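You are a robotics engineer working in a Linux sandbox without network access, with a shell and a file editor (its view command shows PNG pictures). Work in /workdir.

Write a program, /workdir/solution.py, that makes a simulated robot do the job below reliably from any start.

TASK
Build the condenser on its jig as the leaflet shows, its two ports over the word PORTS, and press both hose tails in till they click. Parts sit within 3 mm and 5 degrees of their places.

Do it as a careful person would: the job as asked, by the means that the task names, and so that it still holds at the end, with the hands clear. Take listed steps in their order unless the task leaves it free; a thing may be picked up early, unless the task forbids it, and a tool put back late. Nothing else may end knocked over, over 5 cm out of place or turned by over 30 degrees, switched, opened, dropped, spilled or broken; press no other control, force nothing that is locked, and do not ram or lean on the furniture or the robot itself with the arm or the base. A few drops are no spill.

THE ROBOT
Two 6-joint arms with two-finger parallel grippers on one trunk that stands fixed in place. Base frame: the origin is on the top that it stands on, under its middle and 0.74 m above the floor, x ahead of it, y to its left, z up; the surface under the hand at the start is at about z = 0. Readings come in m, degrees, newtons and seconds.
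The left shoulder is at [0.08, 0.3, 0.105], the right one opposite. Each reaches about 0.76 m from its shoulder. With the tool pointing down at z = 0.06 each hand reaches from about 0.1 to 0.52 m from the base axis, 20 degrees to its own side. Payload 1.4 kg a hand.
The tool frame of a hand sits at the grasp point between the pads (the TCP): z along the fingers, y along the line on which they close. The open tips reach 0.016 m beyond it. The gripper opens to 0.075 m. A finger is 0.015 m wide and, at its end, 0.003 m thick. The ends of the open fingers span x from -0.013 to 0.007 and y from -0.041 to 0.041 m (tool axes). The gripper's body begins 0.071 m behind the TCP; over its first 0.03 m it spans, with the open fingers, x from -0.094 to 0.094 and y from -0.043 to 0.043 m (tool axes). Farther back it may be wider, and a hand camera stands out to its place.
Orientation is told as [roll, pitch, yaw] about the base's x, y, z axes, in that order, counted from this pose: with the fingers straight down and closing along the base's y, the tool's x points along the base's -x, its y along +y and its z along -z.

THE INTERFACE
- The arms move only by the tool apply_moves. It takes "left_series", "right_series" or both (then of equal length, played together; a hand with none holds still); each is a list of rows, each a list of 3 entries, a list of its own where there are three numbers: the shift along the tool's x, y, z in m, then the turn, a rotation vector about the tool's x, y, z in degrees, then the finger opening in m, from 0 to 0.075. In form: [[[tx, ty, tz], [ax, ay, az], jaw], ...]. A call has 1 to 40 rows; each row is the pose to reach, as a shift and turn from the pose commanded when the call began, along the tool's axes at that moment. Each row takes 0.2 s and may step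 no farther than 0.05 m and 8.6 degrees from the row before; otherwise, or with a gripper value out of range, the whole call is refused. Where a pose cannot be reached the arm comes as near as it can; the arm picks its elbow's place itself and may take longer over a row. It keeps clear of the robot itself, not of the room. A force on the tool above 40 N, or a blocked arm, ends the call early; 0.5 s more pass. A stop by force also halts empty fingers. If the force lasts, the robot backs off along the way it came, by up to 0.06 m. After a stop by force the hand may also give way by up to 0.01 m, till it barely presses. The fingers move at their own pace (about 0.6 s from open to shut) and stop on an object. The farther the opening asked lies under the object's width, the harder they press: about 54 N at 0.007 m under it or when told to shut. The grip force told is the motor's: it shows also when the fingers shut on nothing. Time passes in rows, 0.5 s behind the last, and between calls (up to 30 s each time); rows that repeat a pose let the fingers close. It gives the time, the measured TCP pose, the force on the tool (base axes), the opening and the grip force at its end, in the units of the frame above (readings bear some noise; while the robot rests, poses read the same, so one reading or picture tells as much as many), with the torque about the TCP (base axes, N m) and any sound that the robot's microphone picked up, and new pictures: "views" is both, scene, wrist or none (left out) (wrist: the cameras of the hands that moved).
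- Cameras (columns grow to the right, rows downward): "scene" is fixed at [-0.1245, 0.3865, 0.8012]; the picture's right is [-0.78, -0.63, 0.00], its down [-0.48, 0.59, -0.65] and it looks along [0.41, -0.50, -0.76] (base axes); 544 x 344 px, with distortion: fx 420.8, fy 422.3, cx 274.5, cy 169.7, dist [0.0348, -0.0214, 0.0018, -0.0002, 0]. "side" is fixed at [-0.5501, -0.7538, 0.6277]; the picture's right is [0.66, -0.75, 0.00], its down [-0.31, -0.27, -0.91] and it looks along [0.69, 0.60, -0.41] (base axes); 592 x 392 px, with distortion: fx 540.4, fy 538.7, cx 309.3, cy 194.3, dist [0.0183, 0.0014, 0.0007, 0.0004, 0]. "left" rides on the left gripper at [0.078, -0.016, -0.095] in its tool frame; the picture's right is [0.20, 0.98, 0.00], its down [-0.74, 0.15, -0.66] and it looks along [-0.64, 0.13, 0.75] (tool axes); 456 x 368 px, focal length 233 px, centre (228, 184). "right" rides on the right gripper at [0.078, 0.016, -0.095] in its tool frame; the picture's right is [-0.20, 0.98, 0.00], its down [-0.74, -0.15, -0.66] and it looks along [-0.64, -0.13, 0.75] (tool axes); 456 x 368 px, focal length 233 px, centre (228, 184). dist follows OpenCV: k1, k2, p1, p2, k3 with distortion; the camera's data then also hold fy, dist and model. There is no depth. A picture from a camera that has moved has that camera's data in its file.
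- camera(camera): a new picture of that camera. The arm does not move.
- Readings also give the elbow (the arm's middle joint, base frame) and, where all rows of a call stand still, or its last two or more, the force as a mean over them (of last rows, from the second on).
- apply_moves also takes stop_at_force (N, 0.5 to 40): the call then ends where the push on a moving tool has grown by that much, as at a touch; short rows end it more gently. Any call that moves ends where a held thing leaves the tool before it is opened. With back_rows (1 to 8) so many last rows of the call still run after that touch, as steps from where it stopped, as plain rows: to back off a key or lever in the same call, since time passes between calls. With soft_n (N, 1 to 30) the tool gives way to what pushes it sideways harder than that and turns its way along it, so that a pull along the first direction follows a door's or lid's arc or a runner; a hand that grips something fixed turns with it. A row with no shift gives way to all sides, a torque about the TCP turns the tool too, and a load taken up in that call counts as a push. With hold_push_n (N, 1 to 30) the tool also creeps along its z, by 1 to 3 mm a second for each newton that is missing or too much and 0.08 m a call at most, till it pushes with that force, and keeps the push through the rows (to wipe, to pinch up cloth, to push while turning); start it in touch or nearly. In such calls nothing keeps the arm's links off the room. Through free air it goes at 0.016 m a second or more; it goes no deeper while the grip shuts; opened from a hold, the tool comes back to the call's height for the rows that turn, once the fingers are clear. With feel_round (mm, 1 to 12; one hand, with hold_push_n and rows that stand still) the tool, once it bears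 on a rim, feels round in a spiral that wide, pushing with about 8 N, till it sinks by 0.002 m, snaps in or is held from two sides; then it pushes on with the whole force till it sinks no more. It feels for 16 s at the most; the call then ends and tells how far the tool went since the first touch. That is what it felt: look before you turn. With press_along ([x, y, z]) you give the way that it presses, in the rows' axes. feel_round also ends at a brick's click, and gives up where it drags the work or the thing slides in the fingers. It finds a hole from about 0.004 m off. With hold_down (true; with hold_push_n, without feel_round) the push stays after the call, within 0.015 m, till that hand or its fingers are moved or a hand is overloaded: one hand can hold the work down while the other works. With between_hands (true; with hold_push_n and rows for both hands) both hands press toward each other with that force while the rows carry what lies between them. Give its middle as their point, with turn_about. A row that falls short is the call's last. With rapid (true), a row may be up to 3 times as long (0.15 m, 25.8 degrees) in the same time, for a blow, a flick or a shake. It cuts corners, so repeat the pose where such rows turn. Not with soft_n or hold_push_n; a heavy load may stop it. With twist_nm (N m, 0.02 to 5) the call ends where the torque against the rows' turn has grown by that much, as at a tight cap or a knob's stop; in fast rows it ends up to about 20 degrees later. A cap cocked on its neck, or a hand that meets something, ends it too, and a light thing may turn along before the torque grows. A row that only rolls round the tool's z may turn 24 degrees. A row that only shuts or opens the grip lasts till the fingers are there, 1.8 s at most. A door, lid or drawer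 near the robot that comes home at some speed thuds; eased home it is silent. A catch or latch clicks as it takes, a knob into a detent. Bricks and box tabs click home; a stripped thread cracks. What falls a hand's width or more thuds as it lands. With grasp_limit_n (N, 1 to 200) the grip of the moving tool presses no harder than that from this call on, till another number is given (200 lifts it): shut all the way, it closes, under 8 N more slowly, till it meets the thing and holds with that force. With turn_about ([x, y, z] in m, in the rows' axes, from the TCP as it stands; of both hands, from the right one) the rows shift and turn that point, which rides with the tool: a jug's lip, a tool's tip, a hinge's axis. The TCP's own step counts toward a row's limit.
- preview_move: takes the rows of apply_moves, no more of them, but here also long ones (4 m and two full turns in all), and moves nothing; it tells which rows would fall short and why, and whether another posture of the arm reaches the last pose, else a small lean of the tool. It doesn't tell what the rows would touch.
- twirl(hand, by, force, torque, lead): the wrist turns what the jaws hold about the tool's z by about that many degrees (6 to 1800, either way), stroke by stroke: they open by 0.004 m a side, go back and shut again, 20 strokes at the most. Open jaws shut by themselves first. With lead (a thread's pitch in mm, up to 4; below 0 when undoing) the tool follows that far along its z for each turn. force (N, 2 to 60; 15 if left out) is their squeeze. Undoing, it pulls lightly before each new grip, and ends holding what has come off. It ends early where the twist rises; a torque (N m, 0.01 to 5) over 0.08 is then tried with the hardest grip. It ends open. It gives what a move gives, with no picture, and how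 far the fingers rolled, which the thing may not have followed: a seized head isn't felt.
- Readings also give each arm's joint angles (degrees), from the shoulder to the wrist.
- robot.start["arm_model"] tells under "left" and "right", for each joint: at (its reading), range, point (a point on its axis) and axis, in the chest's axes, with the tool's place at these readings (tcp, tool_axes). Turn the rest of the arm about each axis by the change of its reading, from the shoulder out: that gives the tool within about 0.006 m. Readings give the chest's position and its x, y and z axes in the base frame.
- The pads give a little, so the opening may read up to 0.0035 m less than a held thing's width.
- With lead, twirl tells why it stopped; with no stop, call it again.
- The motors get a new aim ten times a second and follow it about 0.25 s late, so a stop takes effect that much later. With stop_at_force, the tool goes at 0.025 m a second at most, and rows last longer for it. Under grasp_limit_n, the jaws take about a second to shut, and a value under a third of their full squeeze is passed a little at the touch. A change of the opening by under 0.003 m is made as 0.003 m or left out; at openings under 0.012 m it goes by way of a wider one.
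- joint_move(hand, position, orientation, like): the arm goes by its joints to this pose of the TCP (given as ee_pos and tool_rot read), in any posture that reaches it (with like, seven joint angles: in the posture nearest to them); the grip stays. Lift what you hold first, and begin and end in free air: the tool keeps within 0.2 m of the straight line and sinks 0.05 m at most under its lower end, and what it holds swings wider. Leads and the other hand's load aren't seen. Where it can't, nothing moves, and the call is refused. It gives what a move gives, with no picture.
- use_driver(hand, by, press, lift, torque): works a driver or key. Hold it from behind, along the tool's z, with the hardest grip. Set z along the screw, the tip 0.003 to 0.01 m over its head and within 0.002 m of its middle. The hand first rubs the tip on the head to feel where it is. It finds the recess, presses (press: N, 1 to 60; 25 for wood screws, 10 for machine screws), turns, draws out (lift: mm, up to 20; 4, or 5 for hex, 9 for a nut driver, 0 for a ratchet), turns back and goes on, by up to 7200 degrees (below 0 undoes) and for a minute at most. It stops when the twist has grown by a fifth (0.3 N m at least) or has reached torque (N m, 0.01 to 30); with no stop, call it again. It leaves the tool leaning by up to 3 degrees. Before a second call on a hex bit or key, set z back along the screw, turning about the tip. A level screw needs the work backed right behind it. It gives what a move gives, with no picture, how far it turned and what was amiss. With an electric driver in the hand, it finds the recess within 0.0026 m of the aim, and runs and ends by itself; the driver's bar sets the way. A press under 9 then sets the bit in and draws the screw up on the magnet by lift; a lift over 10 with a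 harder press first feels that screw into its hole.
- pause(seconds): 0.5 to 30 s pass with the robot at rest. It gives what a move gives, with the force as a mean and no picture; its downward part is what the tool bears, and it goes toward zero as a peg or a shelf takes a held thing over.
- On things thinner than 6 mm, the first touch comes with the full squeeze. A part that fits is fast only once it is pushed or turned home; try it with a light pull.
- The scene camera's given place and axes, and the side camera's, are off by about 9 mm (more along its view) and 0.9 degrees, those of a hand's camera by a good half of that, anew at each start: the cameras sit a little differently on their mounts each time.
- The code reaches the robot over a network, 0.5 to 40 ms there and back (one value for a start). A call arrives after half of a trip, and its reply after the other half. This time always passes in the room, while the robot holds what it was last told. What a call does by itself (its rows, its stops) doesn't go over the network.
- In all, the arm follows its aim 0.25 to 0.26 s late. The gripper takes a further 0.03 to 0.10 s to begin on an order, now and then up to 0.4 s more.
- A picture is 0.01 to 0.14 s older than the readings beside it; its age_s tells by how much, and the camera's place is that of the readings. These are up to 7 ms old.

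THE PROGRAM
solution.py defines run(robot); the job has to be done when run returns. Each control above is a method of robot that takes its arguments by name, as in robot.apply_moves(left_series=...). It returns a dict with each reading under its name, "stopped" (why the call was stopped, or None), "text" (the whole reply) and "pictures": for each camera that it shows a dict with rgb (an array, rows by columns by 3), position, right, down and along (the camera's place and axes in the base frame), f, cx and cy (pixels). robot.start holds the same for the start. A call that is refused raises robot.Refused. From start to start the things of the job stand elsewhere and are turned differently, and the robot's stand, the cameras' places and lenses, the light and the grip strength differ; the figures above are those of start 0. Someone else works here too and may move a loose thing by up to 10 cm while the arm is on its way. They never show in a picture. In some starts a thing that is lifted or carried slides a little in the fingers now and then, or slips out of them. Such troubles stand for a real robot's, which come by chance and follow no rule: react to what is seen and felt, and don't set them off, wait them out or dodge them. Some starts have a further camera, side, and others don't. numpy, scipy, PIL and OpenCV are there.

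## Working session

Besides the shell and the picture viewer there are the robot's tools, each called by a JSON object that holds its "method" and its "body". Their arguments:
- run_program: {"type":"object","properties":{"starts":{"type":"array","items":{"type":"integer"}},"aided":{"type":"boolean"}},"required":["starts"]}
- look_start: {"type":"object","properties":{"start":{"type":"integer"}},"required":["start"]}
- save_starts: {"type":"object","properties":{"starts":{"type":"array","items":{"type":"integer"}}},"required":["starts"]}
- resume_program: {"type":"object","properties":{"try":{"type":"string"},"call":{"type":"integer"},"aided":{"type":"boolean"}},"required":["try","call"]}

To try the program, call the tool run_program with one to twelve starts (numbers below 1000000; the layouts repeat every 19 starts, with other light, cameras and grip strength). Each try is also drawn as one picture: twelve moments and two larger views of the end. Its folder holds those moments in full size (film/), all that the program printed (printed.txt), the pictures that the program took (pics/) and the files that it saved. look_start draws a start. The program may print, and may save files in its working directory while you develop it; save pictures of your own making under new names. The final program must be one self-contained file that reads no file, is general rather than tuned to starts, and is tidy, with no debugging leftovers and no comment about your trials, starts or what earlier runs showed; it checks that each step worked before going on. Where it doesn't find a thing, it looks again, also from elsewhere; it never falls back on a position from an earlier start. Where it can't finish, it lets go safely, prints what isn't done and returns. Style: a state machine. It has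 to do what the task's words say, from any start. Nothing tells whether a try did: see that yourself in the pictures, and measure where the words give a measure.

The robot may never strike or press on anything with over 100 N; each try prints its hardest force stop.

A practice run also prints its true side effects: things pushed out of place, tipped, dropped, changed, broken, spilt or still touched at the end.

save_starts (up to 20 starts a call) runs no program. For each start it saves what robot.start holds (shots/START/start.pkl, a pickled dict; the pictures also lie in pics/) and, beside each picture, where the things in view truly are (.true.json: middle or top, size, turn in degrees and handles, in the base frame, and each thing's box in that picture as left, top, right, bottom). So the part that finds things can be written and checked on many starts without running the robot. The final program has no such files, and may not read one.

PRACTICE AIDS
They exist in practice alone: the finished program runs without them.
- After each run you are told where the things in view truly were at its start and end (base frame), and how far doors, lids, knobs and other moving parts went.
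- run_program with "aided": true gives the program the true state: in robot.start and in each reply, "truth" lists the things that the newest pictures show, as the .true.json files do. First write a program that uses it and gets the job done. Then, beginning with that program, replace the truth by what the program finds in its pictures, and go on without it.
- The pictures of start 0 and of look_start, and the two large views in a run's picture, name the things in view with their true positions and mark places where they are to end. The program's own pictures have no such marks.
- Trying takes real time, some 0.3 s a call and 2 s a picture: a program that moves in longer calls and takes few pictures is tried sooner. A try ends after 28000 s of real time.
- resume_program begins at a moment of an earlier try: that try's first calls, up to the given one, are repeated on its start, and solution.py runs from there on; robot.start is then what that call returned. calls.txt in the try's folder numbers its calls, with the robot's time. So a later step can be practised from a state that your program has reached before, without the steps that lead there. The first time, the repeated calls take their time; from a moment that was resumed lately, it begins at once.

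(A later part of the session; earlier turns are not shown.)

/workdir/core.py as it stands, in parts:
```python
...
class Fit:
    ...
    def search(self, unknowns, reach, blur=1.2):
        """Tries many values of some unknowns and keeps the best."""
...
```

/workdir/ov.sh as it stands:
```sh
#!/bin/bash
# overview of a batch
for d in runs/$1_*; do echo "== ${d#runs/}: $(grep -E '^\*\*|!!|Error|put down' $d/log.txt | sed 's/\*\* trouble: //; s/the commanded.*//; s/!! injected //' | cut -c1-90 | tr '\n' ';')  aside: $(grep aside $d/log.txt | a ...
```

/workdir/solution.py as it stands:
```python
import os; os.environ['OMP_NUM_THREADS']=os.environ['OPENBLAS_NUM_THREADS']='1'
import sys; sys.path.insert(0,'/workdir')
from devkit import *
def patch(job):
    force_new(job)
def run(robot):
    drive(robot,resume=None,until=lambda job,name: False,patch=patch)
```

{"method": "run_program", "body": {"starts": [95,96,97,99,100,101,102,103,105,108,109,110]}}

```text
start 95: the program ran to its end; ended at 1446 s after 687 calls; force stops 0; side effects: none; picture: runs/038_start95/film.png
truly, at the start (base frame, m): vapour tube middle [0.326, 0.166, 0.076], turned -77.0 degrees; vapour tube middle [0.337, 0.119, 0.076], turned -77.0 degrees; vapour tube middle [0.348, 0.072, 0.076], turned -77.0 degrees; vapour tube middle [0.359, 0.026, 0.076], turned -77.0 degrees; drilled collar middle [0.373, -0.068, 0.016], turned 119.0 degrees; drilled collar middle [0.098, 0.101, 0.016], turned -172.0 degrees; water jacket middle [0.286, -0.241, 0.053], turned -86.0 degrees; copper cone middle [0.106, -0.096, 0.033], turned 105.0 degrees; brass hose tail middle [0.154, -0.169, 0.01], turned 27.0 degrees; brass hose tail middle [0.165, -0.301, 0.01], turned -33.0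 degrees; peg board middle [0.342, 0.096, 0.021], turned -77.0 degrees; leaflet middle [0.551, -0.027, 0.133], turned -90.0 degrees
truly, at the end (base frame, m): vapour tube middle [0.23, -0.04, 0.082], turned -34.0 degrees; vapour tube middle [0.25, -0.04, 0.082], turned -90.0 degrees; vapour tube middle [0.251, -0.06, 0.082], turned -147.0 degrees; vapour tube middle [0.23, -0.06, 0.082], turned -88.0 degrees; drilled collar middle [0.24, -0.05, 0.137], turned 0.0 degrees; drilled collar middle [0.24, -0.05, 0.028], turned 90.0 degrees; water jacket middle [0.231, -0.05, 0.082], turned -90.0 degrees; copper cone middle [0.24, -0.05, 0.171], turned 105.0 degrees; brass hose tail middle [0.182, -0.051, 0.107], turned 90.0 degrees; brass hose tail middle [0.182, -0.051, 0.057], turned -90.0 degrees; peg board middle [0.342, 0.095, 0.021], turned -76.0 degrees; leaflet middle [0.551, -0.027, 0.133], turned -90.0 degrees
calls 687 seated 10 wall 2371

start 96: the program ran to its end; ended at 2142 s after 948 calls; force stops 0; side effects: none; picture: runs/038_start96/film.png
truly, at the start (base frame, m): vapour tube middle [0.294, 0.161, 0.076], turned -98.0 degrees; vapour tube middle [0.288, 0.114, 0.076], turned -98.0 degrees; vapour tube middle [0.281, 0.066, 0.076], turned -98.0 degrees; vapour tube middle [0.274, 0.019, 0.076], turned -98.0 degrees; drilled collar middle [0.476, 0.252, 0.016], turned -44.0 degrees; drilled collar middle [0.472, 0.142, 0.016], turned -154.0 degrees; water jacket middle [0.446, -0.202, 0.053], turned -90.0 degrees; copper cone middle [0.342, -0.245, 0.033], turned -156.0 degrees; brass hose tail middle [0.245, -0.168, 0.01], turned 29.0 degrees; brass hose tail middle [0.17, -0.34, 0.01], turned -21.0 degrees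; peg board middle [0.284, 0.09, 0.021], turned -98.0 degrees; leaflet middle [0.642, -0.052, 0.133], turned -86.0 degrees
truly, at the end (base frame, m): vapour tube middle [0.33, -0.09, 0.082], turned -92.0 degrees; vapour tube middle [0.35, -0.09, 0.082], turned -85.0 degrees; vapour tube middle [0.35, -0.11, 0.082], turned 178.0 degrees; vapour tube middle [0.33, -0.11, 0.082], turned -143.0 degrees; drilled collar middle [0.34, -0.1, 0.028], turned -90.0 degrees; drilled collar middle [0.341, -0.1, 0.137], turned -180.0 degrees; water jacket middle [0.331, -0.1, 0.082], turned -90.0 degrees; copper cone middle [0.341, -0.1, 0.171], turned -112.0 degrees; brass hose tail middle [0.282, -0.1, 0.107], turned -90.0 degrees; brass hose tail middle [0.282, -0.1, 0.057], turned -90.0 degrees; peg board middle [0.284, 0.089, 0.021], turned -98.0 degrees; leaflet middle [0.642, -0.052, 0.133], turned -86.0 degrees
calls 948 seated 10 wall 3321

start 97: the program ran to its end; ended at 1497 s after 712 calls; force stops 0; side effects: none; picture: runs/038_start97/film.png
truly, at the start (base frame, m): vapour tube middle [0.37, 0.259, 0.076], turned -75.0 degrees; vapour tube middle [0.382, 0.213, 0.076], turned -75.0 degrees; vapour tube middle [0.395, 0.166, 0.076], turned -75.0 degrees; vapour tube middle [0.407, 0.12, 0.076], turned -75.0 degrees; drilled collar middle [0.211, 0.226, 0.016], turned -50.0 degrees; drilled collar middle [0.249, 0.025, 0.016], turned -39.0 degrees; water jacket middle [0.361, -0.25, 0.053], turned -82.0 degrees; copper cone middle [0.182, -0.237, 0.033], turned -19.0 degrees; brass hose tail middle [0.267, -0.215, 0.01], turned 17.0 degrees; brass hose tail middle [0.344, -0.326, 0.01], turned 9.0 degrees; peg board middle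 [0.388, 0.19, 0.021], turned -75.0 degrees; leaflet middle [0.608, -0.094, 0.133], turned -104.0 degrees
truly, at the end (base frame, m): vapour tube middle [0.33, -0.11, 0.082], turned -78.0 degrees; vapour tube middle [0.33, -0.09, 0.082], turned -11.0 degrees; vapour tube middle [0.35, -0.09, 0.082], turned -79.0 degrees; vapour tube middle [0.351, -0.11, 0.082], turned -146.0 degrees; drilled collar middle [0.34, -0.1, 0.137], turned -88.0 degrees; drilled collar middle [0.341, -0.1, 0.028], turned -180.0 degrees; water jacket middle [0.331, -0.1, 0.082], turned -90.0 degrees; copper cone middle [0.341, -0.1, 0.171], turned -132.0 degrees; brass hose tail middle [0.282, -0.1, 0.057], turned -90.0 degrees; brass hose tail middle [0.282, -0.1, 0.107], turned -90.0 degrees; peg board middle [0.387, 0.187, 0.021], turned -75.0 degrees; leaflet middle [0.608, -0.094, 0.133], turned -104.0 degrees
calls 712 seated 10 wall 2592

start 99: the program ran to its end; ended at 1537 s after 720 calls; force stops 0; side effects: none; picture: runs/038_start99/film.png
truly, at the start (base frame, m): vapour tube middle [0.399, 0.256, 0.076], turned -78.0 degrees; vapour tube middle [0.409, 0.209, 0.076], turned -78.0 degrees; vapour tube middle [0.418, 0.162, 0.076], turned -78.0 degrees; vapour tube middle [0.428, 0.115, 0.076], turned -78.0 degrees; drilled collar middle [0.142, -0.192, 0.016], turned 42.0 degrees; drilled collar middle [0.456, -0.001, 0.016], turned 42.0 degrees; water jacket middle [0.411, -0.234, 0.053], turned -66.0 degrees; copper cone middle [0.32, -0.449, 0.033], turned 140.0 degrees; brass hose tail middle [0.262, -0.242, 0.01], turned -8.0 degrees; brass hose tail middle [0.179, -0.347, 0.01], turned -1.0 degrees; peg board middle [0.414, 0.186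, 0.021], turned -78.0 degrees; leaflet middle [0.647, -0.196, 0.133], turned -88.0 degrees
truly, at the end (base frame, m): vapour tube middle [0.33, -0.11, 0.082], turned -79.0 degrees; vapour tube middle [0.33, -0.09, 0.082], turned -34.0 degrees; vapour tube middle [0.351, -0.09, 0.082], turned -79.0 degrees; vapour tube middle [0.35, -0.11, 0.082], turned -161.0 degrees; drilled collar middle [0.341, -0.1, 0.137], turned -179.0 degrees; drilled collar middle [0.34, -0.1, 0.028], turned -90.0 degrees; water jacket middle [0.331, -0.1, 0.082], turned -90.0 degrees; copper cone middle [0.34, -0.1, 0.171], turned 69.0 degrees; brass hose tail middle [0.282, -0.1, 0.107], turned -90.0 degrees; brass hose tail middle [0.282, -0.1, 0.057], turned -90.0 degrees; peg board middle [0.412, 0.185, 0.021], turned -78.0 degrees; leaflet middle [0.647, -0.196, 0.133], turned -88.0 degrees
calls 720 seated 10 wall 2532

start 100: the program ran to its end; ended at 1669 s after 829 calls; force stops 0; side effects: none; picture: runs/038_start100/film.png
truly, at the start (base frame, m): vapour tube middle [0.413, 0.195, 0.076], turned -68.0 degrees; vapour tube middle [0.43, 0.151, 0.076], turned -68.0 degrees; vapour tube middle [0.448, 0.106, 0.076], turned -68.0 degrees; vapour tube middle [0.466, 0.061, 0.076], turned -68.0 degrees; drilled collar middle [0.165, 0.037, 0.016], turned 76.0 degrees; drilled collar middle [0.274, 0.157, 0.016], turned 137.0 degrees; water jacket middle [0.381, -0.29, 0.053], turned -50.0 degrees; copper cone middle [0.181, -0.066, 0.033], turned 44.0 degrees; brass hose tail middle [0.255, -0.21, 0.01], turned 24.0 degrees; brass hose tail middle [0.264, -0.277, 0.01], turned 10.0 degrees; peg board middle [0.439, 0.128, 0.021], turned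 -68.0 degrees; leaflet middle [0.637, -0.105, 0.133], turned -85.0 degrees
truly, at the end (base frame, m): vapour tube middle [0.33, -0.11, 0.082], turned -76.0 degrees; vapour tube middle [0.33, -0.09, 0.082], turned -11.0 degrees; vapour tube middle [0.35, -0.09, 0.082], turned -78.0 degrees; vapour tube middle [0.351, -0.11, 0.082], turned -101.0 degrees; drilled collar middle [0.34, -0.1, 0.028], turned 0.0 degrees; drilled collar middle [0.34, -0.1, 0.137], turned 94.0 degrees; water jacket middle [0.331, -0.1, 0.082], turned -91.0 degrees; copper cone middle [0.34, -0.1, 0.171], turned 96.0 degrees; brass hose tail middle [0.282, -0.099, 0.107], turned -91.0 degrees; brass hose tail middle [0.282, -0.099, 0.057], turned -91.0 degrees; peg board middle [0.438, 0.127, 0.021], turned -68.0 degrees; leaflet middle [0.637, -0.105, 0.133], turned -85.0 degrees
calls 829 seated 10 wall 2739

start 101: the program ran to its end; ended at 1619 s after 752 calls; force stops 0; side effects: none; picture: runs/038_start101/film.png
truly, at the start (base frame, m): vapour tube middle [0.494, 0.166, 0.076], turned -119.0 degrees; vapour tube middle [0.471, 0.124, 0.076], turned -119.0 degrees; vapour tube middle [0.448, 0.083, 0.076], turned -119.0 degrees; vapour tube middle [0.424, 0.041, 0.076], turned -119.0 degrees; drilled collar middle [0.309, -0.01, 0.016], turned 31.0 degrees; drilled collar middle [0.216, 0.187, 0.016], turned 76.0 degrees; water jacket middle [0.348, -0.32, 0.053], turned -39.0 degrees; copper cone middle [0.231, -0.232, 0.033], turned 99.0 degrees; brass hose tail middle [0.231, -0.31, 0.01], turned 40.0 degrees; brass hose tail middle [0.254, -0.404, 0.01], turned -10.0 degrees; peg board middle [0.459, 0.103, 0.021], turned -119.0 degrees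; leaflet middle [0.652, -0.165, 0.133], turned -89.0 degrees
truly, at the end (base frame, m): vapour tube middle [0.33, -0.14, 0.082], turned -146.0 degrees; vapour tube middle [0.35, -0.14, 0.082], turned -101.0 degrees; drilled collar middle [0.34, -0.15, 0.137], turned 0.0 degrees; drilled collar middle [0.34, -0.15, 0.028], turned -89.0 degrees; water jacket middle [0.331, -0.151, 0.082], turned -89.0 degrees; copper cone middle [0.34, -0.15, 0.171], turned 139.0 degrees; brass hose tail middle [0.282, -0.151, 0.057], turned -89.0 degrees; brass hose tail middle [0.282, -0.151, 0.107], turned -89.0 degrees; peg board middle [0.457, 0.102, 0.021], turned -119.0 degrees; leaflet middle [0.652, -0.165, 0.133], turned -89.0 degrees
calls 752 seated 10 wall 2581

start 102: the program ran to its end; ended at 1436 s after 676 calls; force stops 0; side effects: none; picture: runs/038_start102/film.png
truly, at the start (base frame, m): vapour tube middle [0.462, 0.196, 0.076], turned -89.0 degrees; vapour tube middle [0.462, 0.148, 0.076], turned -89.0 degrees; vapour tube middle [0.463, 0.1, 0.076], turned -89.0 degrees; vapour tube middle [0.464, 0.052, 0.076], turned -89.0 degrees; drilled collar middle [0.455, 0.289, 0.016], turned -161.0 degrees; drilled collar middle [0.245, 0.15, 0.016], turned 115.0 degrees; water jacket middle [0.432, -0.305, 0.053], turned -45.0 degrees; copper cone middle [0.167, -0.072, 0.033], turned 63.0 degrees; brass hose tail middle [0.191, -0.194, 0.01], turned 5.0 degrees; brass hose tail middle [0.151, -0.245, 0.01], turned -4.0 degrees; peg board middle [0.463, 0.124, 0.021], turned -89.0 degrees; leaflet middle [0.633, -0.237, 0.133], turned -91.0 degrees
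truly, at the end (base frame, m): vapour tube middle [0.33, -0.11, 0.082], turned -86.0 degrees; vapour tube middle [0.33, -0.09, 0.082], turned -57.0 degrees; vapour tube middle [0.351, -0.09, 0.082], turned -79.0 degrees; vapour tube middle [0.35, -0.11, 0.082], turned -148.0 degrees; drilled collar middle [0.34, -0.1, 0.028], turned -90.0 degrees; drilled collar middle [0.341, -0.099, 0.137], turned 89.0 degrees; water jacket middle [0.331, -0.1, 0.082], turned -90.0 degrees; copper cone middle [0.34, -0.1, 0.171], turned 74.0 degrees; brass hose tail middle [0.282, -0.1, 0.107], turned -90.0 degrees; brass hose tail middle [0.282, -0.1, 0.057], turned 90.0 degrees; leaflet middle [0.633, -0.237, 0.133], turned -91.0 degrees; peg board middle [0.461, 0.123, 0.021], turned -89.0 degrees
calls 676 seated 10 wall 2461

start 103: the program ran to its end; ended at 1494 s after 721 calls; force stops 0; side effects: none; picture: runs/038_start103/film.png
truly, at the start (base frame, m): vapour tube middle [0.321, 0.214, 0.076], turned -54.0 degrees; vapour tube middle [0.349, 0.175, 0.076], turned -54.0 degrees; vapour tube middle [0.378, 0.136, 0.076], turned -54.0 degrees; vapour tube middle [0.406, 0.098, 0.076], turned -54.0 degrees; drilled collar middle [0.206, -0.091, 0.016], turned -35.0 degrees; drilled collar middle [0.458, 0.003, 0.016], turned 167.0 degrees; water jacket middle [0.366, -0.284, 0.053], turned -44.0 degrees; copper cone middle [0.468, -0.143, 0.033], turned -61.0 degrees; brass hose tail middle [0.243, -0.228, 0.01], turned 21.0 degrees; brass hose tail middle [0.21, -0.351, 0.01], turned 26.0 degrees; peg board middle [0.364, 0.156, 0.021], turned -54.0 degrees; leaflet middle [0.647, -0.149, 0.133], turned -88.0 degrees
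truly, at the end (base frame, m): vapour tube middle [0.33, -0.11, 0.082], turned -56.0 degrees; vapour tube middle [0.33, -0.09, 0.082], turned -11.0 degrees; vapour tube middle [0.351, -0.09, 0.082], turned -33.0 degrees; vapour tube middle [0.351, -0.11, 0.082], turned -141.0 degrees; drilled collar middle [0.341, -0.1, 0.028], turned 0.0 degrees; drilled collar middle [0.341, -0.1, 0.137], turned -180.0 degrees; water jacket middle [0.331, -0.1, 0.082], turned -90.0 degrees; copper cone middle [0.339, -0.101, 0.173], turned -171.0 degrees; brass hose tail middle [0.282, -0.1, 0.107], turned -90.0 degrees; brass hose tail middle [0.282, -0.1, 0.057], turned -90.0 degrees; peg board middle [0.362, 0.155, 0.021], turned -54.0 degrees; leaflet middle [0.647, -0.149, 0.133], turned -88.0 degrees
calls 721 seated 10 wall 2517

start 105: the program ran to its end; ended at 1479 s after 693 calls; force stops 0; side effects: none; picture: runs/038_start105/film.png
truly, at the start (base frame, m): vapour tube middle [0.222, 0.206, 0.076], turned -62.0 degrees; vapour tube middle [0.244, 0.163, 0.076], turned -62.0 degrees; vapour tube middle [0.266, 0.121, 0.076], turned -62.0 degrees; vapour tube middle [0.288, 0.078, 0.076], turned -62.0 degrees; drilled collar middle [0.325, 0.332, 0.016], turned -6.0 degrees; drilled collar middle [0.13, -0.086, 0.016], turned 73.0 degrees; water jacket middle [0.425, -0.242, 0.053], turned -96.0 degrees; copper cone middle [0.397, -0.12, 0.033], turned 96.0 degrees; brass hose tail middle [0.189, -0.175, 0.01], turned -21.0 degrees; brass hose tail middle [0.269, -0.349, 0.01], turned 18.0 degrees; peg board middle [0.255, 0.142, 0.021], turned -62.0 degrees; leaflet middle [0.58, 0.054, 0.133], turned -81.0 degrees
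truly, at the end (base frame, m): vapour tube middle [0.28, -0.04, 0.082], turned -12.0 degrees; vapour tube middle [0.301, -0.04, 0.082], turned -78.0 degrees; vapour tube middle [0.301, -0.06, 0.082], turned -146.0 degrees; vapour tube middle [0.28, -0.06, 0.082], turned -56.0 degrees; drilled collar middle [0.291, -0.05, 0.028], turned -90.0 degrees; drilled collar middle [0.291, -0.05, 0.137], turned -90.0 degrees; water jacket middle [0.281, -0.05, 0.082], turned -91.0 degrees; copper cone middle [0.291, -0.05, 0.171], turned 128.0 degrees; brass hose tail middle [0.232, -0.049, 0.057], turned -91.0 degrees; brass hose tail middle [0.232, -0.049, 0.107], turned -91.0 degrees; peg board middle [0.254, 0.141, 0.021], turned -62.0 degrees; leaflet middle [0.58, 0.054, 0.133], turned -81.0 degrees
calls 693 seated 10 wall 2465

start 108: the program ran to its end; ended at 1630 s after 753 calls; force stops 0; side effects: none; picture: runs/038_start108/film.png
truly, at the start (base frame, m): vapour tube middle [0.379, 0.248, 0.076], turned -123.0 degrees; vapour tube middle [0.354, 0.207, 0.076], turned -122.0 degrees; vapour tube middle [0.328, 0.167, 0.076], turned -122.0 degrees; vapour tube middle [0.302, 0.126, 0.076], turned -122.0 degrees; drilled collar middle [0.465, 0.348, 0.016], turned -62.0 degrees; drilled collar middle [0.155, 0.235, 0.016], turned -166.0 degrees; water jacket middle [0.363, -0.202, 0.053], turned -68.0 degrees; copper cone middle [0.484, -0.271, 0.033], turned 45.0 degrees; brass hose tail middle [0.136, -0.21, 0.01], turned 22.0 degrees; brass hose tail middle [0.329, -0.322, 0.01], turned 27.0 degrees; peg board middle [0.341, 0.187, 0.021], turned -122.0 degrees; leaflet middle [0.542, 0.056, 0.133], turned -93.0 degrees
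truly, at the end (base frame, m): vapour tube middle [0.28, -0.04, 0.082], turned 169.0 degrees; vapour tube middle [0.301, -0.04, 0.082], turned 124.0 degrees; vapour tube middle [0.3, -0.06, 0.082], turned -176.0 degrees; vapour tube middle [0.28, -0.06, 0.082], turned -124.0 degrees; drilled collar middle [0.291, -0.05, 0.137], turned -90.0 degrees; drilled collar middle [0.29, -0.05, 0.028], turned 0.0 degrees; water jacket middle [0.281, -0.05, 0.082], turned -90.0 degrees; copper cone middle [0.29, -0.05, 0.171], turned -36.0 degrees; brass hose tail middle [0.232, -0.05, 0.057], turned -90.0 degrees; brass hose tail middle [0.232, -0.05, 0.107], turned -90.0 degrees; peg board middle [0.341, 0.187, 0.021], turned -122.0 degrees; leaflet middle [0.542, 0.056, 0.133], turned -93.0 degrees
calls 753 seated 10 wall 2634

start 109: the program ran to its end; ended at 1394 s after 673 calls; force stops 0; side effects: none; picture: runs/038_start109/film.png
truly, at the start (base frame, m): vapour tube middle [0.397, 0.157, 0.076], turned -56.0 degrees; vapour tube middle [0.424, 0.117, 0.076], turned -56.0 degrees; vapour tube middle [0.451, 0.078, 0.076], turned -56.0 degrees; vapour tube middle [0.477, 0.038, 0.076], turned -56.0 degrees; drilled collar middle [0.121, -0.042, 0.016], turned 95.0 degrees; drilled collar middle [0.274, 0.075, 0.016], turned 14.0 degrees; water jacket middle [0.432, -0.218, 0.053], turned -43.0 degrees; copper cone middle [0.178, -0.144, 0.033], turned 6.0 degrees; brass hose tail middle [0.289, -0.223, 0.01], turned -10.0 degrees; brass hose tail middle [0.156, -0.322, 0.01], turned -41.0 degrees; peg board middle [0.437, 0.098, 0.021], turned -56.0 degrees; leaflet middle [0.645, -0.097, 0.133], turned -87.0 degrees
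truly, at the end (base frame, m): vapour tube middle [0.33, -0.11, 0.082], turned -56.0 degrees; vapour tube middle [0.33, -0.09, 0.082], turned -11.0 degrees; vapour tube middle [0.351, -0.09, 0.082], turned -11.0 degrees; vapour tube middle [0.351, -0.11, 0.082], turned -101.0 degrees; drilled collar middle [0.341, -0.1, 0.028], turned 0.0 degrees; drilled collar middle [0.341, -0.1, 0.137], turned 0.0 degrees; water jacket middle [0.331, -0.1, 0.082], turned -90.0 degrees; copper cone middle [0.341, -0.1, 0.171], turned 8.0 degrees; brass hose tail middle [0.282, -0.1, 0.057], turned -90.0 degrees; brass hose tail middle [0.282, -0.1, 0.107], turned 90.0 degrees; peg board middle [0.436, 0.097, 0.021], turned -56.0 degrees; leaflet middle [0.645, -0.097, 0.133], turned -87.0 degrees
calls 673 seated 10 wall 2317

start 110: the program ran to its end; ended at 1304 s after 640 calls; force stops 0; side effects: none; picture: runs/038_start110/film.png
truly, at the start (base frame, m): vapour tube middle [0.358, 0.14, 0.076], turned -79.0 degrees; vapour tube middle [0.367, 0.093, 0.076], turned -79.0 degrees; vapour tube middle [0.376, 0.046, 0.076], turned -79.0 degrees; vapour tube middle [0.385, -0.001, 0.076], turned -79.0 degrees; drilled collar middle [0.195, -0.121, 0.016], turned -60.0 degrees; drilled collar middle [0.54, 0.053, 0.016], turned 105.0 degrees; water jacket middle [0.369, -0.299, 0.053], turned -67.0 degrees; copper cone middle [0.231, -0.246, 0.033], turned -71.0 degrees; brass hose tail middle [0.284, -0.309, 0.01], turned -7.0 degrees; brass hose tail middle [0.146, -0.371, 0.01], turned -22.0 degrees; leaflet middle [0.608, -0.284, 0.133], turned -106.0 degrees; peg board middle [0.371, 0.069, 0.021], turned -79.0 degrees
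truly, at the end (base frame, m): vapour tube middle [0.33, -0.14, 0.082], turned -57.0 degrees; vapour tube middle [0.351, -0.14, 0.082], turned -79.0 degrees; vapour tube middle [0.35, -0.16, 0.082], turned -154.0 degrees; vapour tube middle [0.33, -0.16, 0.082], turned -120.0 degrees; drilled collar middle [0.341, -0.15, 0.137], turned 90.0 degrees; drilled collar middle [0.341, -0.15, 0.028], turned 90.0 degrees; water jacket middle [0.331, -0.15, 0.082], turned -90.0 degrees; copper cone middle [0.341, -0.15, 0.171], turned 0.0 degrees; brass hose tail middle [0.282, -0.15, 0.107], turned -90.0 degrees; brass hose tail middle [0.282, -0.15, 0.057], turned -90.0 degrees; leaflet middle [0.608, -0.284, 0.133], turned -106.0 degrees; peg board middle [0.371, 0.068, 0.021], turned -79.0 degrees
calls 640 seated 10 wall 2242
```

```bash
cd /workdir && cp final_037.py solution.py && ./ov.sh 038 | cut -c1-420; echo; awk '/the cone/{f=1} f' runs/038_start103/log.txt | tail -42 | cut -c1-200
```

```text
== 038_start100:   put down [0.17 -0.22 0.01] [-0.41 0.91 0] 1.91 0;!! drive 449 stopped in row 2 (left hand): the arm was blocked; ;!! drive 450 stopped in row 10 (left hand): the arm was blocked; ;  put down [0.25 0.05 0] [0 0 1] 0.01 0;  put down [0.13 0.09 0.01] [0.29 -0.96 0] 1.77 0;the upper hose tail is not seen in its seat;  aside: -0.34 -1.11 -0.33 -4.02 -3.65 -0.74 -0.9  push: 24 24  moved 3
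== 038_start101: the jacket is not where it was;the jacket has slipped out of the fingers;  put down [0.21 0.09 0.01] [-0.99 -0.16 0] 1.76 0;  put down [0.41 -0.42 0] [0 0 1] 0.02 0;  put down [0.16 0.06 0.01] [-1 -0.08 0] 1.81 0;!! drive 639 stopped in row 2 (left hand): the arm was blocked; ;!! drive 640 stopped in row 9 (left hand): the arm was blocked; ;  aside: -0.58 0.02 0.48  push: 21 21  moved 3
== 038_start102: the collar is not where it was;  put down [0.3 -0.36 0.01] [-0.13 0.99 0] 2.05 0;  put down [0.14 0.07 0] [0 0 1] 0.01 0;  put down [0.23 0.05 0.01] [-0.6 -0.8 0] 1.77 0.01;  aside: 1.74 0.18 -1.06 0.33 -0.39  push: 24 24  moved 0
== 038_start103:   put down [0.26 0.06 0.01] [0.98 -0.18 0] 1.83 0.01;  put down [0.42 -0.42 0] [0 0 1] 0 0;  put down [0.12 0.04 0.01] [0.09 -1 0] 1.76 0.01;the collar is not where it was;  aside: -0.38 -1.41 -0.21 0.09  push: 21 24  moved 3
== 038_start105:   put down [0.2 -0.21 0.01] [-0.24 0.97 0] 1.9 0.01;  put down [0.43 -0.28 0] [0 0 1] 0.01 0;  put down [0.19 -0.19 0.01] [-0.31 0.95 0] 1.86 0.01;the collar is not where it was;  aside: -0.19 -0.51 -0.6  push: 24 24  moved 1
== 038_start108: the tube is not in the fingers;  put down [0.19 -0.44 0.01] [0.39 0.92 0] 1.81 0;  put down [0.37 -0.42 0] [0 0 1] 0.01 0;  put down [0.3 -0.24 0.01] [-0.16 -0.99 0] 1.85 0.01;the cone is not where it was;  aside: 0.33 -0.31 -0.17  push: 21 24  moved 2
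== 038_start109:   put down [0.24 -0.39 0.01] [-0.85 -0.53 0] 2.2 0;  put down [0.13 0.01 0] [0 0 1] 0.01 0;  put down [0.29 -0.34 0.01] [-0.58 -0.82 0] 1.85 0.01;the cone has slipped out of the fingers;  aside: 0.41 -0.11 -0.22  push: 21 27  moved 1
== 038_start110:   put down [0.19 0.13 0] [0 0 1] 3.53 0;  put down [0.2 0.06 0.01] [-0.84 0.54 0] 1.88 0;!! drive 441 stopped in row 2 (left hand): the arm was blocked; ;  put down [0.41 -0.41 0] [0 0 1] 0.02 0;  put down [0.23 0 0.01] [-0.89 -0.46 0] 1.75 0.01;  aside: 0.53 -1.01 -0.36 -0.11  push: 21 24  moved 1
== 038_start95: the collar has slipped out of the fingers;  put down [0.28 -0.44 0.01] [0.3 0.95 0] 1.77 0;  put down [0.19 0.1 0] [0 0 1] 0.01 0;  put down [0.26 -0.41 0.01] [0.15 0.99 0] 1.71 0;  aside: -0.48 0.94 0.51 0.34  push: 21 24  moved 0
== 038_start96:   put down [0.13 0.07 0.01] [-0.79 0.62 0] 1.89 0;!! drive 434 stopped in row 2 (left hand): the arm was blocked; ;  put down [0.42 -0.38 0] [0 0 1] 0.02 0;the cone has slipped out of the fingers;  put down [0.19 0.1 0.01] [-0.29 -0.96 0] 1.75 0;the cone has slipped out of the fingers;  put down [0.15 -0.11 0.03] [-0.11 0.99 0] 1.45 0;the cone is not where it was;the cone is not seen in its seat;  asi
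== 038_start97:   put down [0.19 -0.03 0.01] [-0.89 -0.46 0] 1.78 0.01;  put down [0.19 0.06 0] [0 0 1] 0 0;  put down [0.13 -0.03 0.01] [0.48 -0.88 0] 1.8 0.01;  aside: 0.23 -0.25 -2.52 -2.69 -0.49 -0.65  push: 21 24  moved 4
== 038_start99:   put down [0.27 0.13 0.01] [0.99 -0.1 0] 1.82 0;  put down [0.42 -0.35 0] [0 0 1] 0.01 0;  put down [0.2 0 0.01] [0.96 -0.27 0] 1.87 0;the collar is not where it was;  aside: -0.29 -0.26 -0.1  push: 24 24  moved 2

  grip 0.5 [-1.45 0.13 -2.45 -0.23 2.94 0.76] MOVED
  place 0
  route 1 2
  grip 0.44 [1.06 0.22 1.38 -0.17 0.95 0.25] 
> insert 689 2396
  fall 0
  route 1 1
  grip 0.37 [1.53 0.24 1.22 -0.15 1.33 0.2] 
  held [0.43 277] (0.42 0.31 0 0 0.15 0.5 0.59 0 0 0.45) [1.69 0.34 0.7 -0.21 0.98 0.19] 
  miss [2.46 2.56 26.2 0.96 -1.19 0]
  grip 0.36 [-0.02 -0.02 0.32 -0.03 0.49 0.11] 
  held [0.41 282] (0.41 0.23 0 0 0.36 0.47 0.57 0 0 0.43) [0.09 0.04 -0.04 -0.03 0.14 0.02] 
  miss [1.14 0.7 20.49 0.38 -0.58 0]
  grip 0.39 [-0.21 -0.13 0.41 0 0.14 0.1] 
  held [0.44 277] (0.41 0 0 0 0.07 0.47 0.56 0 0 0.43) [-0.25 -0.06 0.06 -0.05 -0.42 0.07] 
  miss [-0.31 0.09 16.93 -0.16 -0.02 0]
  stir 7 0.98 -> [-1.37 0.67 11.9 -0.52 0.87 0] [-0.4 0.2 2.5]
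  grip 0.39 [0.25 -0.04 -0.02 -0.04 0.52 0.14] 
  held [0.43 279] (0.42 0.21 0 0 0.21 0.41 0.57 0 0 0.45) [0.25 -0.03 -0.23 -0.02 0.19 0.05] 
  miss [-0.65 -0.27 19.45 0 0.1 0]
  stir 7 2.47 -> [1.21 1.06 6.57 0.19 -0.13 0] [0.3 0.2 -0.2]
  stir -1 1 -> [2.16 -0.02 3.18 -0.47 0.22 0] [0.1 0.1 1]
  stir -1 1 -> [1.93 0.1 2.98 -0.38 0.3 0] [0.9 0.9 1.9]
  grip 0.38 [0.18 -0.08 -0.02 -0.05 0.59 0.2] 
  held [0.43 193] (0.42 0 0 0 0 0.44 0.58 0 0 0.47) [0.44 -0.05 -0.35 -0.05 0.56 0.09] 
  miss [1.55 1.11 3.01 -0.14 -0.19 0]
  stir -1 1 -> [1.05 1.5 2.56 -0.22 0.14 0] [-0.4 -1.4 1.8]
> release 709 2482
  withdraw [0 0 1] 40 25
> verify 711 2486
  in seat ((0.43 3) (0.39 3))
  seated 0.43 [-1.09 -0.71 3.17 1.11 -2.01 0]
> choose 713 2489
> choose 713 2489
> inspect 713 2489
  route 1 1
  route 1 2
  route 1 1
  route 1 1
  aside 0.09 [0.69 0.28 0.18 0.17 -0.29 0.09] ([0.49 178] [0.57 70] [0.36 380])
> finish 720 2513
  route 1 1
```

```bash
cd /workdir && awk '/the upper collar/{f=1} /the cone right|the cone left/{if(f)exit} f' runs/038_start100/log.txt | grep -v "route\|withdraw" | cut -c1-170; python3 - <<'E'
import glob,re,collections,numpy as np
H=collections.defaultdict(list)
for f in sorted(glob.glob('runs/03[568]_start*/log.txt')):
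    name=None; stirs=[]
    for l in open(f):
        m=re.match(r'(a tube|the [a-z ]+?) (right|left) \(',l)
        if m: name=m.group(1)
        if l.startswith('  stir'): last=l
        m=re.match(r'\s+seated ([\d.\-]+) \[(.*)\]',l)
        if m:
            v=[float(x) for x in m.group(2).split()]; h=float(re.search(r'-> \[(.*?)\]',last).group(1).split()[2])
            H[name].append((v[2],np.hypot(v[3],v[4]),h,float(m.group(1)),f[5:17]))
for k,v in H.items():
    z=np.array([x[0] for x in v]); print(k,len(v),'z pct',np.percentile(z,[0,10,50,90,100]).round(1),'high:',[(x[0],round(x[1],1),x[2],x[3],x[4][:3]+x[4][9:]) for x in v if x[0]>1.8][:8])
    if 'cone' in k or 'upper collar' in k or 'jacket' in k: print('    held height at release',np.percentile([x[2] for x in v],[0,10,50,90,100]).round(1))
E
```

```text
the upper collar right (22 -33) 2.6 True
> reach 676 2288
  seen [0.55 342] [0.4 -1.92 3.98 0.16 -0.07 0.08]
  seen [0.6 413] [-0.04 -0.07 0.27 0.21 -0.07 0.07]
    settle 0 5.5
  seen [0.43 558] [0.28 0.18 -0.83 0.27 0.43 0.03]
> take 687 2324
  width 57.4
> bring 689 2328
  grip 0.45 [-0.38 -0.52 -0.49 0.09 -1.24 0.46] 
  place 1.3
  grip 0.41 [0.1 -0.28 0.19 0.26 0.45 0.07] 
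> insert 694 2340
  fall 0
  grip 0.37 [-0.11 -0.29 0.21 0.2 0.14 0.26] 
  held [0.39 631] (0.52 0.39 0.31 0.33 0.35 0 0.48 0 0.38) [-0.14 -0.32 0.2 0.38 0.13 0.27] 
  miss [2.9 -1.83 35.38 -1.18 0.3 -0.28]
    settle 0 4.08
  grip 0.37 [0.23 -0.09 -0.06 -0.15 0.47 0.75] 
  held [0.39 632] (0.47 0.2 0.18 0.22 0.16 0 0.47 0 0.35) [0.14 -0.05 -0.01 0.1 0.3 0.11] 
  miss [-0.06 -1.12 28.69 0.06 0.37 0.26]
  stir 19 1 -> [0.34 -0.66 17.56 -0.28 0 0.16] [0 1.1 -0.1]
  grip 0.4 [-1.14 -1.19 2.35 -0.13 2.38 0.29] 
  held [0.38 701] (0.5 0.3 0.36 0.21 0.25 0 0.42 0 0.33) [0.36 -0.28 0.08 0.64 0.91 0.46] 
  miss [-0.87 0.85 17.02 -0.39 1.14 -0.48]
  grip 0.36 [-2.42 -1.13 2.98 -0.67 0.48 0.31] MOVED
  held [0.41 675] (0.48 0.34 0.33 0.26 0.28 0 0.43 0 0.4) [0.91 0.27 -0.84 -0.3 0.88 -0.2] 
  miss [0.31 -0.55 15.65 1.4 0.61 -0.18]
  grip 0.35 [-0.95 -0.11 0.76 0.38 -1.1 -0.48] 
  held [0.39 671] (0.5 0.25 0.27 0.25 0.33 0 0.51 0 0.46) [-0.26 0.02 0.15 -0.09 -0.41 -0.09] 
  miss [0.81 0.6 16.52 0 -0.56 -0.21]
  grip 0.34 [-1.27 -0.08 0.53 0.48 -2.08 -0.71] 
  held [0.39 672] (0.49 0.21 0.36 0.23 0.23 0 0.47 0 0.43) [-0.19 0.01 0.12 -0.06 -0.17 -0.06] 
  miss [0.23 0.8 17.35 -0.1 -0.2 0.09]
  stir 7 0.98 -> [-1.53 0.56 6.08 0.31 0.26 -0.28] [-0.4 0.7 -0.5]
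  grip 0.4 [0.48 -0.07 -0.11 0.36 0.72 -0.23] 
  held [0.42 674] (0.52 0.3 0.32 0.27 0.24 0 0.48 0 0.34) [0.46 -0.08 -0.15 0.19 0.64 0.1] 
  miss [-0.71 -0.58 14.31 -0.2 0.73 -0.02]
  grip 0.39 [-0.68 -0.27 0.59 0.52 -0.64 -0.08] 
  held [0.42 677] (0.51 0.3 0.28 0.32 0.31 0 0.48 0 0.39) [-0.14 -0.12 0.07 0.19 -0.15 0.1] 
  miss [-0.59 -0.74 11.97 -0.38 -0.07 -0.02]
  stir 1 0.98 -> [-2.19 0.17 1.53 0.02 0.52 -0.44] [0.9 1 0.7]
  stir -1 1 -> [-2.11 -0.09 1.4 -0.56 0.77 -0.11] [0.6 0.8 -0.5]
  grip 0.4 [-0.6 -0.43 0.49 -0.28 -0.83 1.68] 
  held [0.43 581] (0.45 0.26 0.32 0.36 0.37 0 0.46 0.04 0.41) [0.02 -0.32 0.01 0.39 -0.19 0.27] 
  miss [-1.42 -0.99 0.79 -0.75 0.85 0.2]
> release 729 2474
> verify 731 2481
  in seat ((0.44 1) (0.28 2))
  seated 0.44 [0.7 1.1 0.6 -0.09 -0.24 1.3]
> choose 735 2491
> choose 735 2491
a tube 144 z pct [-2.6 -0.4  0.1  0.7  2.2] high: [(1.84, np.float64(0.7), 1.55, 0.44, '038100'), (2.2, np.float64(0.2), 5.29, 0.52, '038103')]
the lower collar 36 z pct [-1.6 -1.1 -0.4  0.3  0.8] high: []
the jacket 37 z pct [-0.6 -0.3  0.   0.3  0.4] high: []
    held height at release [-0.5 -0.1  0.3  0.8  1.1]
the lower hose tail 36 z pct [-0.2 -0.   0.1  0.9  2.1] high: [(2.09, np.float64(0.5), 2.95, 0.36, '038103')]
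the upper hose tail 35 z pct [0.1 0.3 0.7 1.1 1.7] high: []
the upper collar 35 z pct [-1.  -0.   0.5  2.1  2.8] high: [(2.05, np.float64(0.5), 1.45, 0.39, '03555/'), (2.08, np.float64(1.9), 2.59, 0.38, '03560/'), (2.78, np.float64(1.0), 1.76, 0.45, '03566/'), (2.52, np.float64(0.9), 3.18, 0.38, '03671/'), (2.19, np.float64(1.5), 1.19, 0.43, '03674/')]
    held height at release [-0.1  0.7  1.4  3.   4.4]
the cone 37 z pct [-0.9  0.2  0.7  1.   4.1] high: [(4.13, np.float64(0.2), 0.11, 0.37, '03670/'), (3.17, np.float64(2.3), 2.56, 0.43, '038103')]
    held height at release [-0.1  0.1  0.9  1.8  2.8]
```

```bash
cd /workdir && sed -n '/^def find_in_fingers/,/^def rest_XXX/p' src/p7_find.py src/p6_fit.py | sed -n 1,75p; grep -n "^def \|^class " src/p6_fit.py src/p7_find.py
```

```text
def find_in_fingers(views, load, scene):
    """Looks for a hand's load, also where it may have slid or swung to.  The first view is that hand's.

    Returns how well the load fits, and the load in the tool frame."""
    tool = views[0].tool
    down = unit(tool[2, 1] * tool[:3, 1] - EZ)

    def tried(slide=0, swing=0, turned=0):
        frame = tool @ spin(swing * DEG, EY) @ load.frame @ spin(turned * DEG)
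        held = load.at(shifted(frame, slide * MM * down))
        fit = Fit(Steady(views), {held: in_fingers(tool, held, 3 * MM, 2 * DEG, 2 * DEG)}, scene=scene).run(14)
        doubt = 0.1 if swing else 0.04 * any((slide, turned))
        return fit.score(held) - doubt, held.at(inverse(tool) @ held.frame)

    found = [tried(slide) for slide in range(-7, 36, 7)]
    found += [tried(turned=angle) for angle in SPINS.get(load.kind, ()) if angle]
    if best_of(found)[0] < 0.3:
        found += [tried(slide, swing) for slide in range(0, 31, 10) for swing in range(-84, 85, 7) if swing]
    score, load = best_of(found)
    if load.kind == "jacket":
        held = load.at(tool @ load.frame)
        find_ports(held, views, scene)
        load = held.at(inverse(tool) @ held.frame)
    return score, load


def best_of(entries):
    return max(entries, key=lambda entry: entry[0])

src/p6_fit.py:7:def sampled(image, pixels):
src/p6_fit.py:11:def warmth(colours):
src/p6_fit.py:15:def copper(colours):
src/p6_fit.py:19:def brass(colours):
src/p6_fit.py:23:def metal_of(kind):
src/p6_fit.py:28:def tinge(body, views, scene):
src/p6_fit.py:42:def visible_outline(view, body, scene):
src/p6_fit.py:66:def edges_near(view, pixels, normals, warmer, reach):
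src/p6_fit.py:83:class Fit:
src/p6_fit.py:193:def steady(views, marks, scene):
src/p6_fit.py:202:def find_ports(jacket, views, scene):
src/p6_fit.py:220:def in_fingers(tool, body, shift, tilt, twist):
src/p6_fit.py:227:def find_in_fingers(views, load, scene):
src/p6_fit.py:253:def best_of(entries):
src/p7_find.py:12:class Map:
src/p7_find.py:98:def overlap(a, b):
src/p7_find.py:105:def pinpoint(body, views, scene):
src/p7_find.py:115:def find_standing(kind, count, chart, views, scene):
src/p7_find.py:133:def lying(kind, place, middle):
src/p7_find.py:143:def find_fallen(kind, views, scene):
src/p7_find.py:172:def find_in_seat(seat, like, highest, views, scene):
src/p7_find.py:186:class Inventory:
```

```bash
cd /workdir && python3 - <<'E'
import glob,re,numpy as np
V=[]
for f in sorted(glob.glob('runs/03[3-8]_start*/log.txt')):
    name=None
    for l in open(f):
        m=re.match(r'(a tube|the [a-z ]+?) (right|left) \(',l)
        if m: name=m.group(1)
        if l.startswith('  stir'): last=l
        m=re.match(r'\s+seated ([\d.\-]+) \[(.*)\]',l)
        if m and name=='the cone':
            v=[float(x) for x in m.group(2).split()]; h=[float(x) for x in re.search(r'-> \[(.*?)\]',last).group(1).split()]
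            V.append((v[2],round(float(np.hypot(v[3],v[4])),1),float(m.group(1)),'held',h[2],round(float(np.hypot(*h[:2])),1),f[5:8]+f[14:-8]))
V.sort(reverse=True); print(len(V)); [print(*v) for v in V[:10]]
print('lateral at release',np.percentile([v[5] for v in V],[10,50,90,100]),'tilt',np.percentile([v[1] for v in V],[10,50,90,100]))
E
sed -n 172,185p src/p7_find.py; ls runs/038_start103/st | tail -8; ls runs/038_start103/fit | tail -4; grep -n -B3 -A3 "not seen in its seat" runs/038_start96/log.txt runs/038_start100/log.txt | cut -c1-150 | cut -d/ -f2-
```

```text
59
4.13 0.2 0.37 held 0.11 1.1 03670
3.17 2.3 0.43 held 2.56 1.8 038103
1.72 1.4 0.37 held 0.72 1.3 03444
0.99 0.1 0.44 held 1.86 0.2 03558
0.98 2.1 0.38 held 2.06 1.4 03562
0.97 0.4 0.51 held 0.38 0.6 03349
0.95 0.4 0.4 held 1.29 1.2 03676
0.94 0.6 0.38 held 1.66 0.0 03442
0.94 0.2 0.41 held 1.25 1.0 03353
0.93 1.3 0.38 held 0.34 1.2 03674
lateral at release [0.2 0.8 1.4 2.3] tilt [0.18 0.6  1.14 2.3 ]
def find_in_seat(seat, like, highest, views, scene):
    """A seat's part, turned about like a frame, at the height at which it fits best; and how well it does."""
    def tried(frame, doubt=0.0):
        body = part(seat.kind, frame)
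        fit = Fit(Steady(views), {body: freedom(2 * MM, 1 * DEG)}, scene=scene).run(10)
        in_line = np.hypot(*(inverse(seat.frame) @ body.frame)[:2, 3]) < 4 * MM
        return fit.rating(body) * in_line - doubt, body

    found = [tried(seat.like(like, height), 0.04 * (height > 0)) for height in np.arange(0, highest + 6 * MM, 6 * MM)]
    note("  in seat", [(round(score, 2), round(seat.height(body.frame) / MM)) for score, body in found[:8]])
    score, body = best_of(found)
    return tried(body.frame) if seat.keyed and find_ports(body, views, scene) else (score, body)


0682_take.pkl
0684_bring.pkl
0689_insert.pkl
0709_release.pkl
0711_verify.pkl
0713_choose.pkl
0713_inspect.pkl
0720_finish.pkl
0720_644.jpg
0720_644.pkl
0720_645.jpg
0720_645.pkl
038_start96/log.txt-760-  route 1 1
038_start96/log.txt-761-  in seat ((0.01 0) (-0.03 1))
038_start96/log.txt-762-  seated 0.01 [-0.35 -0.87 0.38 -0.35 0.09 0]
038_start96/log.txt:763:** trouble: the cone is not seen in its seat
038_start96/log.txt-764-> recover 879 3067
038_start96/log.txt-765-  withdraw [-0.71 -0.71 0] 0 58
038_start96/log.txt-766-  withdraw [-0.71 -0.71 0] 0 58
--
038_start100/log.txt-525-  route 1 1
038_start100/log.txt-526-  in seat ((0 0))
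038_start100/log.txt-527-  seated 0 [0.05 3.98 1.74 -0.8 -0.06 -1.91]
038_start100/log.txt:528:** trouble: the upper hose tail is not seen in its seat
038_start100/log.txt-529-> recover 613 2081
038_start100/log.txt-530-  withdraw [-0.71 -0.71 0] 0 57.96
038_start100/log.txt-531-  withdraw [0 0 1] 16 57.57
```

```bash
cd /workdir && grep -B8 -A6 "drive 449" runs/038_start100/log.txt | cut -c1-170; sed -n 735,762p runs/038_start96/log.txt | cut -c1-170; ls runs/038_start96/fit | grep "^087[0-9].*jpg"
```

```text
> press 441 1591
  stir 0 1 -> [-0.12 1.17 2.79 0.19 -0.27 0] [-2.7 2.5 0.8]
  stir 0 1 -> [-0.06 0.91 2.86 0.27 -0.08 0] [-1 0.8 0]
  push 6 [-5.6 0.7 -1.3] [-0.57 -0.63 -1.56 -0.32 0.3 0] False
  push 9 [-9.4 0.1 0.7] [-1.66 -1.07 -3.2 -0.58 0.46 0] False
  push 12 [-12.7 -0.5 0.2] [-2.28 -1.62 -4.54 -0.88 0.46 0] False
  push 15 [-13.6 -0.2 -0.9] [-2.84 -2.06 -5.48 -1.12 0.39 0] False
  push 18 [-16.7 -0.5 -1.6] [-3.27 -2.29 -6.82 -1.32 0.48 0] False
!! drive 449 stopped in row 2 (left hand): the arm was blocked; the commanded pose is now the measured one time_s: 898.8 left_ee_pos: [0.2888, -0.0885, 0.056] left_tool_r
  push 21 [-1.8 0.9 0.9] [-0.03 -3.75 0.78 0.85 -1.13 0] False
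!! drive 450 stopped in row 10 (left hand): the arm was blocked; the commanded pose is now the measured one time_s: 901.8 left_ee_pos: [0.2915, -0.0876, 0.0588] left_tool
  push 24 [-1.4 -0.1 -1.2] [-2.93 -4.57 -1.88 1.23 -0.96 0] True
> straighten 451 1636
  aside -0.34 [-0.15 -0.33 -0.09 0.99 0.41 -0.33] ([0.43 296] [0.48 207])
> release 453 1644
  miss [-0.28 -0.2 17.81 0.13 0.05 0]
  stir 7 2.47 -> [-1.45 -0.38 12.87 0.62 0.79 0] [-1.3 -1.9 -0.3]
  route 1 1
  grip 0.5 [0.62 -0.21 -0.15 0.21 0.27 -0.09] 
  held [0.55 319] (0.21 0 0 0.53 0.45 0.65 0.52 0 0.69 0.51) [0.38 -0.18 -0.11 0.31 0.17 -0.13] 
  miss [0.14 0.34 17.87 0.19 0.42 0]
  stir 7 2.47 -> [-0.46 0.29 12.71 0.08 0.7 0] [-1.6 -0.7 3]
  route 1 1
  grip 0.46 [0.4 0.61 0.01 -0.17 -0.22 -0.58] 
  held [0.53 281] (0.44 0 0 0 0 0.51 0.52 0 0.47 0.49) [-0.13 0.32 0.06 -0.09 -0.19 -0.29] 
  miss [-0.25 0.91 18.7 0.47 -0.1 0]
  stir 7 3.46 -> [-1.72 -0.46 12.41 0.24 0.99 0] [-0.4 -1.4 1.5]
  route 1 1
  grip 0.47 [0.4 -0.26 -0.15 0.2 -0.09 0] 
  held [0.53 277] (0.44 0 0 0 0 0.52 0.54 0 0.51 0.51) [0.11 -0.17 -0.2 0.04 0.09 0.16] 
  miss [-0.22 -0.2 18.07 -0.27 0.17 0]
  stir 7 4.45 -> [-0.02 -0.73 6.76 -0.2 -0.02 0] [-0.3 -1 -1.1]
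  stir -1 1 -> [-0.22 -0.01 1.57 0.28 0.05 0] [-0.8 1.5 -0.3]
  stir -1 1 -> [-0.54 -0.21 0.79 0.08 0.2 0] [-0.4 1.3 -0.9]
  grip 0.43 [-0.02 -0.25 -0.28 0.12 -0.3 0.13] 
  held [0.53 141] (0.24 0 0 0 0 0.6 0.44 0 0.56 0.43) [-0.14 -0.11 -0.24 0.03 -0.25 0.13] 
  miss [0.31 -0.15 0.76 -0.01 -0.1 0]
> release 874 3051
  withdraw [0 0 1] 48 24.81
> verify 876 3061
  route 1 1
  in seat ((0.01 0) (-0.03 1))
  seated 0.01 [-0.35 -0.87 0.38 -0.35 0.09 0]
0874_634.jpg
0874_635.jpg
0874_636.jpg
0874_637.jpg
0874_638.jpg
0874_639.jpg
0874_640.jpg
0874_641.jpg
0879_642.jpg
0879_643.jpg
```

View /workdir/runs/038_start96/fit/0879_642.jpg

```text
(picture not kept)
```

```bash
cd /workdir && sed -n 7,41p src/p6_fit.py; grep -n "def rating" -A14 src/p6_fit.py; grep -n "def score" -A8 src/p6_fit.py
```

```text
def sampled(image, pixels):
    return cv2.remap(image, pixels.astype(np.float32), None, cv2.INTER_LINEAR, borderMode=cv2.BORDER_REPLICATE)


def warmth(colours):
    return np.clip((colours[..., 1] - 0.03) / 0.07, 0, 1)


def copper(colours):
    return np.clip((colours[..., 2] - 0.008) / 0.012, 0, 1)


def brass(colours):
    return np.clip((-colours[..., 2] - 0.012) / 0.015, 0, 1)


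def metal_of(kind):
    """What tells how surely colours are those of a kind of part."""
    return copper if kind in COPPER else brass


def tinge(body, views, scene):
    """The share of a part that has its metal's colour, where the views would else show another."""
    found, points, metal = [np.full(4, 0.7)], body.skin(), metal_of(body.kind)
    others = [other for other in scene if other is not body]
    alike = np.array([False] + [other.kind in SLOPES and metal_of(other.kind) is metal for other in others])
    for view in views:
        eye, (pixels, depth) = view.eye[:3, 3], view.project(points)
        rays = unit(points - eye)
        hits = np.array([view.robot_hit(rays)] + [other.hit(eye, rays) for other in others])
        shown = view.within(pixels, depth) & (body.hit(eye, rays) < hits.min(0)) & ~alike[hits.argmin(0)]
        found.append(metal(sampled(view.colours, pixels[None]))[0, shown])
    return np.concatenate(found).mean()


187:    def rating(self, body):
188-        """A body's score; that of a part counts for less where its colour is missing."""
189-        tinged = tinge(body, self.views, self.scene) if body.kind in SLOPES else 1
190-        return self.score(body) * min(tinged / 0.55, 1) ** 3
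191-
192-
193-def steady(views, marks, scene):
194-    """Corrects each view by the known bodies that it shows."""
195-    for view in views:
196-        fit = Fit(Strays([view], 1.5), {}, marks, scene)
197-        fit.sight(8)
198-        fit.search(np.arange(6), 8)
199-        fit.refine([1.5, 1, 0.8])
200-
201-
182:    def score(self, body):
183-        """A body's support, which counts for less where little of it is seen."""
184-        share, count = self.support(body)
185-        return share * count / (count + 30)
186-
187-    def rating(self, body):
188-        """A body's score; that of a part counts for less where its colour is missing."""
189-        tinged = tinge(body, self.views, self.scene) if body.kind in SLOPES else 1
190-        return self.score(body) * min(tinged / 0.55, 1) ** 3
```

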